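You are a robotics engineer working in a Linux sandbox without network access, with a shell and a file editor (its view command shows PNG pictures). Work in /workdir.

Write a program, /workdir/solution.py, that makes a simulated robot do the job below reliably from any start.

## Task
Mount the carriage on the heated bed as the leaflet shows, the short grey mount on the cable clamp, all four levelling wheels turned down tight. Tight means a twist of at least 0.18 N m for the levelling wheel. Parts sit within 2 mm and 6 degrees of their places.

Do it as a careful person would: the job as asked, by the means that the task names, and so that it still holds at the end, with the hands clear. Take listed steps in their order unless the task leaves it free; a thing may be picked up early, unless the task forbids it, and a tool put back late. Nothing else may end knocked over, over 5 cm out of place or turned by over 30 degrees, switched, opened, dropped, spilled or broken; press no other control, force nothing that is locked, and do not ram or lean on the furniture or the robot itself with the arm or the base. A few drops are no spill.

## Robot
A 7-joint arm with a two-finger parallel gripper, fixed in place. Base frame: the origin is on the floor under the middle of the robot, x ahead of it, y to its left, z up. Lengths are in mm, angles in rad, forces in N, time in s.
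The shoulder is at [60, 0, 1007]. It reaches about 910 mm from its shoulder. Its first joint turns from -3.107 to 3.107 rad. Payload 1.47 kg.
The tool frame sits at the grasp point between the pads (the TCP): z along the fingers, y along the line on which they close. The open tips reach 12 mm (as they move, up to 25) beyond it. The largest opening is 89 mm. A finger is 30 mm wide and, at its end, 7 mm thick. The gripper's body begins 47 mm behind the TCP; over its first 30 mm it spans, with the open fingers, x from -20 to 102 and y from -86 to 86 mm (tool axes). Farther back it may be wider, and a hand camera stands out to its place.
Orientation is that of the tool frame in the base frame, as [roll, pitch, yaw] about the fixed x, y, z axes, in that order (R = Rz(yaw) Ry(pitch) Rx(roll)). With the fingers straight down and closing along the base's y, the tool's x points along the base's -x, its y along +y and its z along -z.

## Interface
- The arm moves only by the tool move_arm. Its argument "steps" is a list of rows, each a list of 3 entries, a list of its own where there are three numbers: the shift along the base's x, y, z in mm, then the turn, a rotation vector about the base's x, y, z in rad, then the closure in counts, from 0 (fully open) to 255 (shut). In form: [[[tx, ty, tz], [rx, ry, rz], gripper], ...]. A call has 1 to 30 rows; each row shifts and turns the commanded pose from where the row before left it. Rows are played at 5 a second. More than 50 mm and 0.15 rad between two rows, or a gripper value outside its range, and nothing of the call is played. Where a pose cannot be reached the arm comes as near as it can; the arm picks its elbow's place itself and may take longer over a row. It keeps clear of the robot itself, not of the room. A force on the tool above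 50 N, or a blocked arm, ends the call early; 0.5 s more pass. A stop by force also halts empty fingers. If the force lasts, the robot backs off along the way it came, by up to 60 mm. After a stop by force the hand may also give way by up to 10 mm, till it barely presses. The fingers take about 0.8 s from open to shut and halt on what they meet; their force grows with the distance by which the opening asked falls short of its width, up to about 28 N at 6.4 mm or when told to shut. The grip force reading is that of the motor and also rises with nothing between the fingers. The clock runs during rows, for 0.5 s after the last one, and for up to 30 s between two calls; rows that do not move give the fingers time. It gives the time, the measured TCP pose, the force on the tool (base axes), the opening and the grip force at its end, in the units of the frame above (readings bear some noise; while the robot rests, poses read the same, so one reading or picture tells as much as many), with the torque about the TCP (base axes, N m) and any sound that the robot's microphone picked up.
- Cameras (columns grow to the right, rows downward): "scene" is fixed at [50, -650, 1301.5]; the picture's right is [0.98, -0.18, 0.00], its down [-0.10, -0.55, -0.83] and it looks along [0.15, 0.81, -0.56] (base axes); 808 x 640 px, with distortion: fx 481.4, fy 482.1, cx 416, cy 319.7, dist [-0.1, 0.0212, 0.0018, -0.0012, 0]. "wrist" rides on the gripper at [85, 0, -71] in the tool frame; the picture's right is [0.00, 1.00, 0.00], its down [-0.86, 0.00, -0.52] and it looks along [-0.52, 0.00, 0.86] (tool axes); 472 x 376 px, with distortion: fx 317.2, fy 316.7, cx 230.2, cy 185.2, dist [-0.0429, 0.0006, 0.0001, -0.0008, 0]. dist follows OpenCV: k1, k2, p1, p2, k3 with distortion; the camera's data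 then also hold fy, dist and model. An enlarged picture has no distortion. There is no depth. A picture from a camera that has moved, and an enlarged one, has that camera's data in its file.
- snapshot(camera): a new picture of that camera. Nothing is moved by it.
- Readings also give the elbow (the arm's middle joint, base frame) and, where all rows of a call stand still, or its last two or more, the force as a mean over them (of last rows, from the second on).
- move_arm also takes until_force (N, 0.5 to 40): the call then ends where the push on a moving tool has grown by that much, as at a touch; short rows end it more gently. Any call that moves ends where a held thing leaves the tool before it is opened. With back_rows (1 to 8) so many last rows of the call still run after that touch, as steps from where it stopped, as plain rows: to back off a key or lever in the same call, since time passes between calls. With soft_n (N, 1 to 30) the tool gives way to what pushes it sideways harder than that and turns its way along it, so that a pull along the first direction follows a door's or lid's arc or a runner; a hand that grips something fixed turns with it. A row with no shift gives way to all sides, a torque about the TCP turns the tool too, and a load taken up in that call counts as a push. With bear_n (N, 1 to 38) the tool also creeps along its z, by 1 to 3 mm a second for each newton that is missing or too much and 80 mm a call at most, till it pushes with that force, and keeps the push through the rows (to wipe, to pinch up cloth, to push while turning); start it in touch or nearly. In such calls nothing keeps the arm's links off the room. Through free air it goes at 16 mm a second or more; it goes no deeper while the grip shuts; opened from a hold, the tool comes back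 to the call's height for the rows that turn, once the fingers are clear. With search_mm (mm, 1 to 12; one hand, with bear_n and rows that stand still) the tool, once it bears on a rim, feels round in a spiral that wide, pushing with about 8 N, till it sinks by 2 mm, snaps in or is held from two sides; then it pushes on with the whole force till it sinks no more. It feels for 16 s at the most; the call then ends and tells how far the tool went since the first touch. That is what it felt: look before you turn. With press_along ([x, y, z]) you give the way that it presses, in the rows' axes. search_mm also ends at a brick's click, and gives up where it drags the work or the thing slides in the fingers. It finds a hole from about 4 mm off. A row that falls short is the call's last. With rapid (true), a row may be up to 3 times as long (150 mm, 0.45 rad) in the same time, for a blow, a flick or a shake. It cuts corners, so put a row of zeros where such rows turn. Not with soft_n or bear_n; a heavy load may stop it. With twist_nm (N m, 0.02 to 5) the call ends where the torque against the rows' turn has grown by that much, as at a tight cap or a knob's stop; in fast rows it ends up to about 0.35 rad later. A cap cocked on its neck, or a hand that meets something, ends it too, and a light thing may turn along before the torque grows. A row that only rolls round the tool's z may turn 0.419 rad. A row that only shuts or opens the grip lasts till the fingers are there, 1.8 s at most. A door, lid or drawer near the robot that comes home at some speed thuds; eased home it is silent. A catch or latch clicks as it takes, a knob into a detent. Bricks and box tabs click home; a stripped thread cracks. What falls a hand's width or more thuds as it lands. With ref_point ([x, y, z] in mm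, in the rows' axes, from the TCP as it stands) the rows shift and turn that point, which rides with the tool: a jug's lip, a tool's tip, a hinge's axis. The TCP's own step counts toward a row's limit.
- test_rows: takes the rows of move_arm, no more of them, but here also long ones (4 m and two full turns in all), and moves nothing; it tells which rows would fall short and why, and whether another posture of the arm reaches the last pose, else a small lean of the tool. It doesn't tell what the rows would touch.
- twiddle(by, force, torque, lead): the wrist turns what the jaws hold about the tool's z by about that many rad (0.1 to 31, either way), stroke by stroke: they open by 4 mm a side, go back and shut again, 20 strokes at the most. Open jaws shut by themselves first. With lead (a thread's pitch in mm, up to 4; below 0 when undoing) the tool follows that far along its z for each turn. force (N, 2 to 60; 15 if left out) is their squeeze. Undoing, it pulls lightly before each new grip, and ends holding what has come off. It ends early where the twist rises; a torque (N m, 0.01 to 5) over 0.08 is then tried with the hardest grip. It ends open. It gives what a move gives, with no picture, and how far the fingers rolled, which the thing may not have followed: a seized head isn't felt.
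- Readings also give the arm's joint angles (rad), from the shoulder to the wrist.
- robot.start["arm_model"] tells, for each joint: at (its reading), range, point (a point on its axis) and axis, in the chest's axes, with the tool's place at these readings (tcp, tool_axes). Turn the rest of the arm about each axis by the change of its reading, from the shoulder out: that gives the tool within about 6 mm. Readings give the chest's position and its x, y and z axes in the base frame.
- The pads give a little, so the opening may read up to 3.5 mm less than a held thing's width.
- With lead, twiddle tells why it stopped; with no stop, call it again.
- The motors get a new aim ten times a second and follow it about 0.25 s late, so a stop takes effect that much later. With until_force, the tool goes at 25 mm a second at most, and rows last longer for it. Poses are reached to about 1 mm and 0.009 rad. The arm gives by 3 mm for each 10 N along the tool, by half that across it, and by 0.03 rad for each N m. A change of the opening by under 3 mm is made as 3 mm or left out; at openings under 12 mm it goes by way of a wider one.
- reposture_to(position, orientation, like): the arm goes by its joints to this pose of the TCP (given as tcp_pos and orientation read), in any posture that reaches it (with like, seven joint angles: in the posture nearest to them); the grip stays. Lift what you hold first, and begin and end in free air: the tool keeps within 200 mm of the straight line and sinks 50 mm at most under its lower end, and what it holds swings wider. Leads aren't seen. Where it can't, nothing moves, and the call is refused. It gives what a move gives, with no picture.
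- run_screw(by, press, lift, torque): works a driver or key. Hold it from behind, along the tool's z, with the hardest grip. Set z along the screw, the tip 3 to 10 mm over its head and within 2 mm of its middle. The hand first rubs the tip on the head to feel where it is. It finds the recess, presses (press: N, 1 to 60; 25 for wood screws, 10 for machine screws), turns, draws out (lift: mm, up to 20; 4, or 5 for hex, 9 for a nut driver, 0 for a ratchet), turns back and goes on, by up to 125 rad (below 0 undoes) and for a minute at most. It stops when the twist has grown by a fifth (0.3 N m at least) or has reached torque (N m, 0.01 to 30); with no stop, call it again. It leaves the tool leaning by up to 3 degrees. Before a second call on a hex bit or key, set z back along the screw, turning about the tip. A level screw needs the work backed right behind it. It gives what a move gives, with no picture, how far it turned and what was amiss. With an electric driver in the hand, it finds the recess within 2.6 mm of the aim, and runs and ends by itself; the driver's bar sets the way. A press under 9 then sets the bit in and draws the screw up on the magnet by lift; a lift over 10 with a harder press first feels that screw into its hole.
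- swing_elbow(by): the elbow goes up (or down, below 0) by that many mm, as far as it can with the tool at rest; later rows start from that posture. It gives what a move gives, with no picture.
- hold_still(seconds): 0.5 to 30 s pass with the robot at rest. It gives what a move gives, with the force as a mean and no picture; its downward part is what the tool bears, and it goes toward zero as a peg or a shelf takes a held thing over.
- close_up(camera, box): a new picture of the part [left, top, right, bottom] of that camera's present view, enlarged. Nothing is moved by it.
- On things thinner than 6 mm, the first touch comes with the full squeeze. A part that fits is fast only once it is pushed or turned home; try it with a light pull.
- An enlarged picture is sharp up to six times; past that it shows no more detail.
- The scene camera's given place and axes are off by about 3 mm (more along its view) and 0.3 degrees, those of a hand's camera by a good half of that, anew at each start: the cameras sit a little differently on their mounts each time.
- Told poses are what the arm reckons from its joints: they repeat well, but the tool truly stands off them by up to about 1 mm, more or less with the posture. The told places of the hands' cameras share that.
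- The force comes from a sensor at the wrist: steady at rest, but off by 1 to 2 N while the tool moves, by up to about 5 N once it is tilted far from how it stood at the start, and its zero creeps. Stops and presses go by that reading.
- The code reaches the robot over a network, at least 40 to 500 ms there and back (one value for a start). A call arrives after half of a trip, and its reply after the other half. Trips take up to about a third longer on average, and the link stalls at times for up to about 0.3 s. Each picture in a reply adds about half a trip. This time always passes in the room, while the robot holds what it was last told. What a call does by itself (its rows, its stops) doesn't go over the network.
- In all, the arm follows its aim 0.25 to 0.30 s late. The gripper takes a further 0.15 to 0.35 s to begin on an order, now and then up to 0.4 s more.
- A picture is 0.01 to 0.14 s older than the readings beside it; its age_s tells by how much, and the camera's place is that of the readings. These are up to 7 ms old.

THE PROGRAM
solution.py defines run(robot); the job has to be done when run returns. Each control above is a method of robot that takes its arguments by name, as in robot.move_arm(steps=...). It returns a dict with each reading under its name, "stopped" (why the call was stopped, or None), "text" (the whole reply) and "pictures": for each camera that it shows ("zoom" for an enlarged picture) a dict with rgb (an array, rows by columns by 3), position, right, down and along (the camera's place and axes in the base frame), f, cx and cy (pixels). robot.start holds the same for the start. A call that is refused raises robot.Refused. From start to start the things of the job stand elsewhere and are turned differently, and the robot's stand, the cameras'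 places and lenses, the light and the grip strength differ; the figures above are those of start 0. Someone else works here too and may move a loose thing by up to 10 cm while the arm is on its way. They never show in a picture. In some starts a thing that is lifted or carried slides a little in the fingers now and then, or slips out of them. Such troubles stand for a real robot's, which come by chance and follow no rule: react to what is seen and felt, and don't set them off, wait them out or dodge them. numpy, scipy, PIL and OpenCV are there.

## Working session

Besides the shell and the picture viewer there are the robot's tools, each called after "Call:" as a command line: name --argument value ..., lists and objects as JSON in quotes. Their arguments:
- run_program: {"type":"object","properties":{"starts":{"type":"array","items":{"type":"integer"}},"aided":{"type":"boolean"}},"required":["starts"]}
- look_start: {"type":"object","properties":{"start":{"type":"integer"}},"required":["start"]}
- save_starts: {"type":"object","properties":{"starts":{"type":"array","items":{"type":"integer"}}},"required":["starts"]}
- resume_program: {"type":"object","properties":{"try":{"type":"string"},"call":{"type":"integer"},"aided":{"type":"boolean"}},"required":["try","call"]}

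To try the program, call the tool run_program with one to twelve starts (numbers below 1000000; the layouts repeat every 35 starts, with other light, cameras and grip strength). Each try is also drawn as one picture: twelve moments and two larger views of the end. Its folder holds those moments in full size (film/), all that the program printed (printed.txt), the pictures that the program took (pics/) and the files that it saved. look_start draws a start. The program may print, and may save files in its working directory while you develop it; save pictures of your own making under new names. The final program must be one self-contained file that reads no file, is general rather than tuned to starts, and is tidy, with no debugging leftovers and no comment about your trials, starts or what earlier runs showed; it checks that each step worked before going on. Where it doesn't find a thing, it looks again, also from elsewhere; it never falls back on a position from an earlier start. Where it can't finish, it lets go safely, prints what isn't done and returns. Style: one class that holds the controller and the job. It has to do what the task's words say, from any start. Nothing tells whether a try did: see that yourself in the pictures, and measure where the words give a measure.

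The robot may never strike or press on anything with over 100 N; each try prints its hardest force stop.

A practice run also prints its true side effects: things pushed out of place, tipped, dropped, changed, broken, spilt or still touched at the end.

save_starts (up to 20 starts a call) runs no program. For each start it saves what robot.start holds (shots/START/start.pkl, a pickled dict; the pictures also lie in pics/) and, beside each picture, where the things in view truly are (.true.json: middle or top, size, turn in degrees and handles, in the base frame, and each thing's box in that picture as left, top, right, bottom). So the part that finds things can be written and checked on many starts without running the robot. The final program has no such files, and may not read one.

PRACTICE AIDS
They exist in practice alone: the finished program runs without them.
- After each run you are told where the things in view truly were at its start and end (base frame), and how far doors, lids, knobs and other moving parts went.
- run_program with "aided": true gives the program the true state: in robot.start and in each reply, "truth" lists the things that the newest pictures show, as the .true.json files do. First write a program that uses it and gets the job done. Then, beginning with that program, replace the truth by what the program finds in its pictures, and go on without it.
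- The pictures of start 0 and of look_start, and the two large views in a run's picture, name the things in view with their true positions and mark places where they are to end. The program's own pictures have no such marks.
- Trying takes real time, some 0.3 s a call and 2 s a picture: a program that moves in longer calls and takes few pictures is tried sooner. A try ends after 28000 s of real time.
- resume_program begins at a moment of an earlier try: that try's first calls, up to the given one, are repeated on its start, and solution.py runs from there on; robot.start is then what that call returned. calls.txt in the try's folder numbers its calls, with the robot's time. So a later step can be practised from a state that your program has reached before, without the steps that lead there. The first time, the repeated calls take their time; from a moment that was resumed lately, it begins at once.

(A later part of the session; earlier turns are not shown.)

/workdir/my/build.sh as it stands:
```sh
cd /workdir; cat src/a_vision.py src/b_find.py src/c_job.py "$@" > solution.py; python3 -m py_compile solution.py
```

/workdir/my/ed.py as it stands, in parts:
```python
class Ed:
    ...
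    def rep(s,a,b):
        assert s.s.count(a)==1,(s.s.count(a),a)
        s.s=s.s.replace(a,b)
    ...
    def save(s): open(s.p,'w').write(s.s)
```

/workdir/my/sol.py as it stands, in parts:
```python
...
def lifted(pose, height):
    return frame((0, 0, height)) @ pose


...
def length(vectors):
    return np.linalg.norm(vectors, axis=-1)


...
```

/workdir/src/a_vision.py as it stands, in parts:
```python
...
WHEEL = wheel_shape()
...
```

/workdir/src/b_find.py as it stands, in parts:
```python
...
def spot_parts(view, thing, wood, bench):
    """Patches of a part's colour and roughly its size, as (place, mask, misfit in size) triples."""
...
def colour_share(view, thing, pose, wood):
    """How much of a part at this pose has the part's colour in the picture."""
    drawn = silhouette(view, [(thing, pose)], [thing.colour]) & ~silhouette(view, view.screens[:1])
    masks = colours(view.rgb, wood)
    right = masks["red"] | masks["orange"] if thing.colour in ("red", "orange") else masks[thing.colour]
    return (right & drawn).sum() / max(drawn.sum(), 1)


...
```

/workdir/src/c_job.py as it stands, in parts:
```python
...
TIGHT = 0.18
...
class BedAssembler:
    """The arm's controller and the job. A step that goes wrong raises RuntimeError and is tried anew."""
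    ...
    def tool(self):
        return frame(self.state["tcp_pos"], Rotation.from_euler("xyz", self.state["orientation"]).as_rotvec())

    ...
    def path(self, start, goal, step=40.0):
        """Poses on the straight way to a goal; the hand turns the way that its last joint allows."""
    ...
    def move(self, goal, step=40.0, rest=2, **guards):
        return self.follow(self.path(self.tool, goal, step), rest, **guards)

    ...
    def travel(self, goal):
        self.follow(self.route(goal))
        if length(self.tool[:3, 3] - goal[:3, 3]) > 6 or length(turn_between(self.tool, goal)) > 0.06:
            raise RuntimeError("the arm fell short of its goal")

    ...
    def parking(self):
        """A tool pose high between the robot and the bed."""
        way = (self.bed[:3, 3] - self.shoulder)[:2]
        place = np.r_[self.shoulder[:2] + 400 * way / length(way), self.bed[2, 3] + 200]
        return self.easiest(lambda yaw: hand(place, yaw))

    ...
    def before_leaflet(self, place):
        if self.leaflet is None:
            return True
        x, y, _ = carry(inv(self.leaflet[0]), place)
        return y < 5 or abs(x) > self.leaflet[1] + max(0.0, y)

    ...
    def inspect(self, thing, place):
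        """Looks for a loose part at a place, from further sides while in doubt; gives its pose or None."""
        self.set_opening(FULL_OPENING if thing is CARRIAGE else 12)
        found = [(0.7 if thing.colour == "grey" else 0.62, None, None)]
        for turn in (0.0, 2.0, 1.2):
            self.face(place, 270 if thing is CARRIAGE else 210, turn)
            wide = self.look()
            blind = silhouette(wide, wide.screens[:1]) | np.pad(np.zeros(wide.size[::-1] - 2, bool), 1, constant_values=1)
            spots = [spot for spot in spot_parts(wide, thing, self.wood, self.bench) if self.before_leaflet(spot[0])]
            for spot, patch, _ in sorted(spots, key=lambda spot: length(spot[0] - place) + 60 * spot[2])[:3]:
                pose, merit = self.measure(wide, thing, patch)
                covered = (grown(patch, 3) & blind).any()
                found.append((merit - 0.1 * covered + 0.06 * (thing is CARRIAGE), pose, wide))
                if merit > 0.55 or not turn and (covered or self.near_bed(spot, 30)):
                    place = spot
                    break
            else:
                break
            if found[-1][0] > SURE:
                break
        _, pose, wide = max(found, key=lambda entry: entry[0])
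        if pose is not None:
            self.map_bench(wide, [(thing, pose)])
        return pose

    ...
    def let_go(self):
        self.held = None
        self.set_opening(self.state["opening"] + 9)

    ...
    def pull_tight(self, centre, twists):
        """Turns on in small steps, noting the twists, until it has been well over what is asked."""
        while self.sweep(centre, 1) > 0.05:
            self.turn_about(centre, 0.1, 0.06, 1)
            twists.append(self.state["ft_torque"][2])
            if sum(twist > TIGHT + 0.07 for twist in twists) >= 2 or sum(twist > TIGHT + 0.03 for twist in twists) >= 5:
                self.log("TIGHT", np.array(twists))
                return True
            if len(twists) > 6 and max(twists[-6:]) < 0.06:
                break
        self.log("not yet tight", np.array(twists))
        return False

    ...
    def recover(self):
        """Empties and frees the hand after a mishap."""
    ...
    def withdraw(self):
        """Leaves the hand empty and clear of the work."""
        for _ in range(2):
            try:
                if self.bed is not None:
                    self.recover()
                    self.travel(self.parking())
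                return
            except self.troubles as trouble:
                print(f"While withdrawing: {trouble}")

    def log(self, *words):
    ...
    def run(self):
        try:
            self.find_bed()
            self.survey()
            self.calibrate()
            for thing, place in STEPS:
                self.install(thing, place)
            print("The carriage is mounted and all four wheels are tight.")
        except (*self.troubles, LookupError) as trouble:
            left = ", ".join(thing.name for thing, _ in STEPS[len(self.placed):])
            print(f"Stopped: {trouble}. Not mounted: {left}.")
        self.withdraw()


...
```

```bash
cd /workdir && head -70 runs/023_start18/printed.txt
```

```text
start 0.223 (28.0, [-46.0], 782.0)
0 j7 0.31 [0.02 0.02 0.01 0.02] [0.15, 0.04, 0.02] 37.6 (23.0, [-46.0], 782.0)
0 j7 0.40 [0.02 0.02 0.01 0.03] [0.19, -0.01, 0.02] 37.6 (16.0, [-46.0], 781.0)
0 j7 0.50 [ 0.01 -0.01  0.01  0.  ] [-0.09, -0.03, -0.02] 37.6 (11.0, [-46.0], 781.0)
0 j7 0.59 [ 0.   -0.01  0.01  0.03] [-0.03, -0.04, 0.03] 37.6 (5.0, [-46.0], 781.0)
0 j7 0.68 [0.03 0.02 0.02 0.03] [-0.02, -0.05, 0.02] 37.6 (-1.0, [-46.0], 781.0)
0 j7 0.77 [0.02 0.03 0.03 0.02] [0.0, -0.04, 0.03] 37.6 (-7.0, [-46.0], 781.0)
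0 j7 0.87 [0.03 0.04 0.03 0.02] [-0.06, 0.0, 0.03] 37.6 (-13.0, [-46.0], 781.0)
0 j7 0.95 [0.03 0.04 0.03 0.02] [-0.03, -0.05, -0.01] 37.6 (-18.0, [-46.0], 781.0)
0 j7 1.05 [ 0.02 -0.01  0.    0.  ] [-0.13, 0.03, 0.04] 37.6 (-24.0, [-46.0], 781.0)
0 j7 1.14 [ 0.02  0.01 -0.01  0.02] [-0.1, -0.07, 0.05] 37.6 (-30.0, [-46.0], 781.0)
0 j7 1.23 [0.07 0.09 0.04 0.  ] [0.08, -0.04, 0.02] 37.6 (-36.0, [-46.0], 781.0)
0 j7 1.32 [0.03 0.03 0.06 0.02] [-0.11, 0.01, 0.06] 37.6 (-42.0, [-46.0], 781.0)
0 j7 1.42 [0.09 0.03 0.07 0.07] [-0.13, 0.02, 0.05] 37.6 (-48.0, [-46.0], 781.0)
0 j7 1.51 [0.09 0.09 0.08 0.05] [0.13, -0.24, 0.06] 37.6 (-53.0, [-46.0], 781.0)
0 j7 1.60 [0.27 0.19 0.18 0.16] [0.09, -0.2, 0.03] 37.6 (-58.0, [-46.0], 781.0)
0 j7 1.69 [0.35 0.17 0.13 0.2 ] [0.11, -0.15, 0.07] 37.6 (-63.0, [-46.0], 781.0)
0 j7 1.78 [0.3  0.21 0.12 0.18] [0.03, -0.08, 0.17] 37.6 (-68.0, [-46.0], 781.0)
0 j7 1.88 [0.22 0.14 0.16 0.05] [-0.04, -0.24, 0.08] 37.6 (-72.0, [-46.0], 781.0)
0 j7 2.00 [0.24 0.14 0.18 0.13] [0.08, -0.08, 0.1] 37.9 (-73.0, [-46.0], 781.0)
0 j7 2.09 [0.16 0.05 0.02 0.02] [0.01, 0.03, -0.04] 37.6 (-73.0, [-46.0], 781.0)
0 j7 2.17 [0.23 0.16 0.13 0.13] [-0.06, -0.04, 0.08] 37.2 (-73.0, [-46.0], 781.0)
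0 j7 2.27 [0.33 0.25 0.14 0.17] [0.07, 0.09, 0.1] 37.6 (-76.0, [-46.0], 781.0)
0 j7 2.37 [0.22 0.15 0.15 0.04] [-0.06, -0.09, 0.04] 37.9 (-77.0, [-47.0], 781.0)
0 j7 2.46 [0.19 0.09 0.07 0.06] [-0.03, -0.26, 0.13] 37.9 (-77.0, [-47.0], 781.0)
0 j7 2.56 [ 0.05 -0.03  0.06 -0.04] [-0.04, 0.11, -0.07] 37.6 (-77.0, [-46.0], 781.0)
open (-77.0, [-46.0], 781.0)
shut (-76.0, [-46.0], 781.0)
1 j7 1.01 [0.15 0.11 0.19 0.11] [0.02, 0.02, 0.16] 37.9 (-77.0, [-46.0], 781.0)
1 j7 1.10 [ 0.11 -0.02  0.03 -0.03] [0.01, -0.1, -0.02] 37.6 (-77.0, [-46.0], 781.0)
1 j7 1.20 [0.27 0.19 0.22 0.09] [-0.02, 0.02, 0.08] 37.2 (-79.0, [-46.0], 781.0)
1 j7 1.28 [0.28 0.31 0.17 0.2 ] [0.12, -0.13, 0.13] 37.6 (-80.0, [-46.0], 781.0)
1 j7 1.38 [0.2  0.16 0.22 0.17] [0.17, -0.13, 0.11] 37.9 (-80.0, [-46.0], 781.0)
1 j7 1.48 [0.08 0.06 0.   0.  ] [-0.01, -0.1, 0.0] 37.6 (-80.0, [-46.0], 781.0)
1 j7 1.57 [0.29 0.2  0.09 0.1 ] [-0.02, -0.12, 0.1] 37.2 (-80.0, [-46.0], 781.0)
1 j7 1.66 [0.31 0.23 0.18 0.2 ] [0.04, -0.13, 0.19] 37.6 (-81.0, [-46.0], 781.0)
1 j7 1.75 [ 0.16  0.06  0.08 -0.02] [-0.03, -0.09, 0.04] 37.9 (-81.0, [-46.0], 781.0)
1 j7 1.85 [0.14 0.13 0.12 0.1 ] [0.09, -0.11, 0.11] 37.6 (-81.0, [-46.0], 781.0)
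1 j7 1.94 [0.26 0.22 0.16 0.18] [0.01, -0.15, 0.16] 37.2 (-81.0, [-46.0], 781.0)
1 j7 2.03 [0.37 0.33 0.21 0.2 ] [0.01, -0.01, 0.16] 37.6 (-82.0, [-46.0], 781.0)
1 j7 2.13 [0.21 0.15 0.09 0.08] [-0.07, -0.19, 0.11] 37.9 (-82.0, [-46.0], 781.0)
1 j7 2.22 [0.11 0.07 0.   0.06] [-0.01, -0.03, 0.03] 37.9 (-82.0, [-46.0], 781.0)
1 j7 2.31 [0.19 0.11 0.09 0.05] [-0.04, -0.1, 0.12] 37.2 (-82.0, [-46.0], 781.0)
1 j7 2.40 [0.25 0.33 0.26 0.18] [0.04, 0.02, 0.16] 37.6 (-83.0, [-47.0], 781.0)
1 j7 2.50 [0.19 0.1  0.05 0.16] [-0.01, -0.06, 0.12] 37.9 (-84.0, [-47.0], 781.0)
open (-84.0, [-47.0], 781.0)
shut (-83.0, [-46.0], 781.0)
2 j7 0.96 [0.17 0.06 0.08 0.07] [0.0, -0.02, 0.04] 37.6 (-86.0, [-46.0], 781.0)
2 j7 1.04 [0.36 0.28 0.2  0.25] [0.15, -0.11, 0.12] 37.6 (-90.0, [-46.0], 781.0)
2 j7 1.15 [0.25 0.26 0.16 0.05] [0.06, -0.06, 0.1] 37.9 (-90.0, [-46.0], 781.0)
2 j7 1.24 [0.12 0.14 0.08 0.03] [-0.1, -0.06, 0.02] 37.6 (-90.0, [-46.0], 781.0)
2 j7 1.33 [0.2  0.08 0.11 0.08] [0.15, -0.18, 0.04] 37.2 (-90.0, [-46.0], 781.0)
2 j7 1.42 [0.41 0.31 0.2  0.22] [0.11, -0.16, 0.24] 37.6 (-91.0, [-46.0], 781.0)
2 j7 1.51 [0.29 0.26 0.18 0.19] [0.16, -0.21, 0.18] 37.9 (-91.0, [-46.0], 781.0)
2 j7 1.61 [ 0.18  0.09 -0.01  0.  ] [-0.01, -0.13, -0.06] 37.9 (-91.0, [-46.0], 781.0)
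2 j7 1.71 [0.12 0.07 0.05 0.05] [-0.13, -0.04, -0.01] 37.6 (-91.0, [-46.0], 781.0)
2 j7 1.79 [0.4  0.25 0.2  0.28] [0.07, -0.22, 0.2] 37.6 (-91.0, [-46.0], 781.0)
2 j7 1.88 [0.28 0.21 0.2  0.12] [0.04, -0.09, 0.03] 37.9 (-91.0, [-45.0], 781.0)
2 j7 1.98 [0.19 0.09 0.05 0.04] [-0.03, 0.06, 0.01] 37.9 (-92.0, [-46.0], 781.0)
2 j7 2.08 [ 0.13  0.07 -0.03  0.  ] [-0.11, 0.05, 0.02] 37.6 (-91.0, [-46.0], 781.0)
2 j7 2.16 [0.32 0.23 0.23 0.23] [0.06, -0.08, 0.22] 37.6 (-92.0, [-46.0], 781.0)
2 j7 2.26 [0.24 0.09 0.01 0.07] [-0.04, 0.07, 0.05] 37.9 (-93.0, [-46.0], 781.0)
2 j7 2.35 [0.22 0.15 0.11 0.11] [0.01, -0.16, 0.12] 37.9 (-94.0, [-46.0], 781.0)
2 j7 2.45 [ 0.08 -0.03  0.03  0.  ] [-0.03, -0.14, -0.02] 37.6 (-93.0, [-46.0], 781.0)
2 j7 2.54 [0.29 0.27 0.2  0.19] [0.01, -0.13, 0.2] 37.2 (-94.0, [-46.0], 781.0)
open (-94.0, [-46.0], 781.0)
shut (-94.0, [-46.0], 781.0)
3 j7 1.00 [ 0.1  -0.03 -0.06 -0.01] [0.1, -0.11, -0.01] 37.6 (-93.0, [-46.0], 781.0)
3 j7 1.08 [0.24 0.23 0.16 0.19] [-0.02, -0.06, 0.2] 37.6 (-94.0, [-46.0], 781.0)
3 j7 1.18 [0.24 0.2  0.25 0.23] [0.28, -0.2, 0.13] 37.9 (-94.0, [-46.0], 781.0)
```

```bash
cd /workdir && cat > solution.py <<'E'
import numpy as np
np.set_printoptions(precision=2,suppress=True,linewidth=200)
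def run(robot):
    st=robot.start
    def truth():
        t=robot.snapshot(camera='wrist')['truth']
        t=t['things'] if isinstance(t,dict) else t
        w=min((e for e in t if 'wheel' in e['name']),key=lambda e:np.hypot(*(np.array(e['centre'])-st['tcp_pos'])[:2]))
        c=[e['yaw'] for e in t if 'heated' in e['name']]
        return w['yaw'],c,w['centre'][2]
    Z=[0,0,0]
    def mv(rows,**k): return robot.move_arm(steps=rows,**k)
    def extra(r): return [l for l in r['text'].split('\n') if l.split(':')[0] not in ('clock','tcp_pos','orientation','force','mean force','ft_torque','opening','gripper_force','joint angles','elbow','chest position','chest axes',"joints allow a turn about the tool's z of")]
    r=mv([[[0,0,-0.05],[0,0,-0.35],255]]*7+[[Z,Z,255]]*2)
    print('start',r['joint angles'][6],truth())
    for tw in (0.06,0.06,0.1,0.1,0.14,0.14,0.18,0.18,0.18,0.22,0.22,0.22,0.26,0.26,0.3,0.3):
        mv([[Z,Z,119]]*3)
        back=r['joint angles'][6]-0.2
        mv([[Z,[0,0,back/7],119]]*7+[[Z,Z,119]]*2)
        r=mv([[Z,Z,255]]*3); j=r['joint angles'][6]; t0=r['ft_torque'][2]; a=truth()
        r=mv([[[0,0,-0.006],[0,0,-0.05],255]]*30,twist_nm=tw)
        print(tw,'t0',t0,'turned %.0f'%((r['joint angles'][6]-j)*57.3),r['ft_torque'][2],bool(r['stopped']),a,truth(),flush=True)
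    for tq in (0.2,0.3,0.4):
        r=robot.twiddle(by=1.5,force=60,torque=tq,lead=0.8)
        print('twiddle',tq,extra(r),r['tcp_pos'],r['gripper_force'],truth(),flush=True)
E
```

```text
(no output)
```

Call:
resume_program --try "022_start18" --call 323 --aided true

```text
start 18: the program ran to its end; ended at 687 s after 104 calls; force stops 0; side effects: none; picture: runs/024_start18/film.png
truly, at the start (base frame, mm): cable clamp middle [444.0, 177.0, 746.0], turned 25.0 degrees; short bed mount middle [307.0, 351.0, 747.0], turned -4.0 degrees; tall bed mount middle [388.0, 327.0, 749.0], turned 95.0 degrees; tall bed mount middle [449.0, 524.0, 749.0], turned -138.0 degrees; tall bed mount middle [678.0, 367.0, 749.0], turned -114.0 degrees; bed carriage middle [710.0, 115.0, 751.0], turned -52.0 degrees; levelling wheel middle [565.0, 443.0, 746.0], turned 59.0 degrees; levelling wheel middle [343.0, 436.0, 746.0], turned 46.0 degrees; levelling wheel middle [334.0, 289.0, 746.0], turned -127.0 degrees; levelling wheel middle [477.0, 426.0, 746.0], turned -93.0 degrees; stepper driver middle [146.0, 623.0, 757.0], turned -45.0 degrees; memory stick middle [185.0, 658.0, 763.0], turned -45.0 degrees; heated bed middle [552.0, 269.0, 766.0], turned -45.0 degrees; relay middle [158.0, 684.0, 760.0], turned -45.0 degrees
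truly, at the end (base frame, mm): cable clamp middle [558.0, 342.0, 760.0], turned -47.0 degrees; short bed mount middle [545.0, 355.0, 764.0], turned -22.0 degrees; tall bed mount middle [558.0, 182.0, 763.0], turned 69.0 degrees; tall bed mount middle [637.0, 256.0, 763.0], turned -169.0 degrees; tall bed mount middle [466.0, 282.0, 763.0], turned -72.0 degrees; bed carriage middle [552.0, 269.0, 783.0], turned -47.0 degrees; levelling wheel middle [466.0, 282.0, 781.0], turned -86.0 degrees; levelling wheel middle [545.0, 355.0, 781.0], turned 64.0 degrees; levelling wheel middle [334.0, 289.0, 746.0], turned -127.0 degrees; levelling wheel middle [477.0, 426.0, 746.0], turned -93.0 degrees; heated bed middle [552.0, 269.0, 766.0], turned -47.0 degrees; leaflet middle [814.0, 459.0, 873.0], turned -47.0 degrees
start 0.223 (28.0, [-46.0], 782.0)
0.06 t0 -0.01 turned 48 -0.05 True (28.0, [-46.0], 782.0) (-23.0, [-46.0], 781.0)
0.06 t0 0.01 turned 0 -0.05 True (-23.0, [-46.0], 781.0) (-24.0, [-46.0], 781.0)
0.1 t0 -0.02 turned 5 -0.08 True (-24.0, [-46.0], 781.0) (-29.0, [-46.0], 781.0)
0.1 t0 0.01 turned 5 -0.14 True (-29.0, [-46.0], 781.0) (-34.0, [-46.0], 781.0)
0.14 t0 -0.01 turned 6 -0.12 True (-34.0, [-46.0], 781.0) (-40.0, [-46.0], 781.0)
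0.14 t0 -0.06 turned 2 -0.17 True (-40.0, [-46.0], 781.0) (-43.0, [-46.0], 781.0)
0.18 t0 -0.02 turned 2 -0.16 True (-43.0, [-46.0], 781.0) (-45.0, [-46.0], 781.0)
0.18 t0 -0.05 turned 2 -0.23 True (-45.0, [-46.0], 781.0) (-46.0, [-46.0], 781.0)
0.18 t0 0.03 turned 2 -0.18 True (-45.0, [-45.0], 781.0) (-47.0, [-45.0], 781.0)
0.22 t0 -0.02 turned 4 -0.16 True (-46.0, [-45.0], 781.0) (-48.0, [-45.0], 781.0)
0.22 t0 0.01 turned 9 -0.09 True (-48.0, [-45.0], 781.0) (-52.0, [-45.0], 781.0)
0.22 t0 -0.02 turned 7 -0.24 True (-52.0, [-45.0], 781.0) (-52.0, [-45.0], 781.0)
0.26 t0 -0.05 turned 12 -0.09 True (-52.0, [-45.0], 781.0) (-57.0, [-46.0], 781.0)
0.26 t0 0.0 turned 5 -0.23 True (-56.0, [-45.0], 781.0) (-62.0, [-46.0], 781.0)
0.3 t0 0.01 turned 1 -0.09 True (-62.0, [-45.0], 781.0) (-64.0, [-46.0], 781.0)
0.3 t0 0.08 turned 6 -0.05 True (-64.0, [-46.0], 781.0) (-69.0, [-46.0], 781.0)
twiddle 0.2 ['fingers rolled: 0.0', 'strokes: 2', 'stopped: the twist at the wrist rose to the torque asked for'] [466.3, 281.4, 808.0] 0.1 (-73.0, [-47.0], 781.0)
twiddle 0.3 ['fingers rolled: 0.017', 'strokes: 2', 'stopped: the twist at the wrist rose to the torque asked for'] [466.0, 281.8, 808.0] 0.1 (-80.0, [-47.0], 781.0)
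twiddle 0.4 ['fingers rolled: 1.501', 'strokes: 3'] [465.9, 281.8, 807.9] 0.0 (-86.0, [-47.0], 781.0)
```

```bash
cd /workdir && cat my/ed.py && cp -r src my/src_v4
python3 - <<'E'
import sys; sys.path.insert(0,'my')
from ed import Ed
e=Ed('c_job.py')
e.rep('''        """Turns on in small steps, noting the twists, until it has been well over what is asked."""''',
'''        """Turns on in small steps, noting the twists, until they have been well over what is asked for a while.

        The twist rises and falls as the pads ride over the wheel's teeth, so no single reading is trusted.
        """''')
e.rep('''if sum(twist > TIGHT + 0.07 for twist in twists) >= 2 or sum(twist > TIGHT + 0.03 for twist in twists) >= 5:''',
'''if np.clip(np.array(twists) - TIGHT, 0, 0.12).sum() > 0.85:''')
e.rep('''            spots = [spot for spot in spot_parts(wide, thing, self.wood, self.bench) if self.before_leaflet(spot[0])]
''','''            spots = [spot for spot in spot_parts(wide, thing, self.wood, self.bench)
                     if self.before_leaflet(spot[0]) and length(spot[0] - place) < 170]
''')
e.rep('''        """Leaves the hand empty and clear of the work."""
        for _ in range(2):
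            try:
                if self.bed is not None:
                    self.recover()
                    self.travel(self.parking())
                return
            except self.troubles as trouble:
                print(f"While withdrawing: {trouble}")
''','''        """Leaves the hand empty and clear of the work; what finds no better place is set down right below."""
        for last_resort in (False, False, True):
            try:
                if last_resort and self.held:
                    self.move(lifted(self.tool, self.bench - self.tool[2, 3]), 4, 0, until_force=3)
                    self.let_go()
                self.recover()
                return self.travel(self.parking())
            except self.troubles as trouble:
                print(f"While withdrawing: {trouble}")
''')
e.rep('''        self.withdraw()
''','''        if self.bed is not None:
            self.withdraw()
''')
e.save()
e=Ed('b_find.py')
e.rep('''    right = masks["red"] | masks["orange"] if thing.colour in ("red", "orange") else masks[thing.colour]''',
'''    right = masks["red"] | masks["orange"] if thing is WHEEL else masks[thing.colour]''')
e.save()
E
cat > src/test.py <<'E'


_pull = BedAssembler.pull_tight
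def _tpull(self, centre, twists):
    def truth():
        t = self.robot.snapshot(camera='wrist')['truth']
        t = t['things'] if isinstance(t, dict) else t
        w = min((e for e in t if 'wheel' in e['name']), key=lambda e: length(np.array(e['centre']) - centre))
        return w['yaw'], [e['yaw'] for e in t if 'heated' in e['name']]
    a = truth(); r = _pull(self, centre, twists)
    print('CHECK', a, truth(), r)
    return r
BedAssembler.pull_tight = _tpull
E
sh my/build.sh src/dev.py src/test.py
```

```text
class Ed:
    def __init__(s,p): s.p='/workdir/src/'+p; s.s=open(s.p).read()
    def rep(s,a,b):
        assert s.s.count(a)==1,(s.s.count(a),a)
        s.s=s.s.replace(a,b)
    def between(s,a,b,new):
        assert s.s.count(a)==1,(s.s.count(a),a)
        i=s.s.index(a); j=s.s.index(b,i+len(a)); s.s=s.s[:i]+new+s.s[j:]
    def save(s): open(s.p,'w').write(s.s)
```

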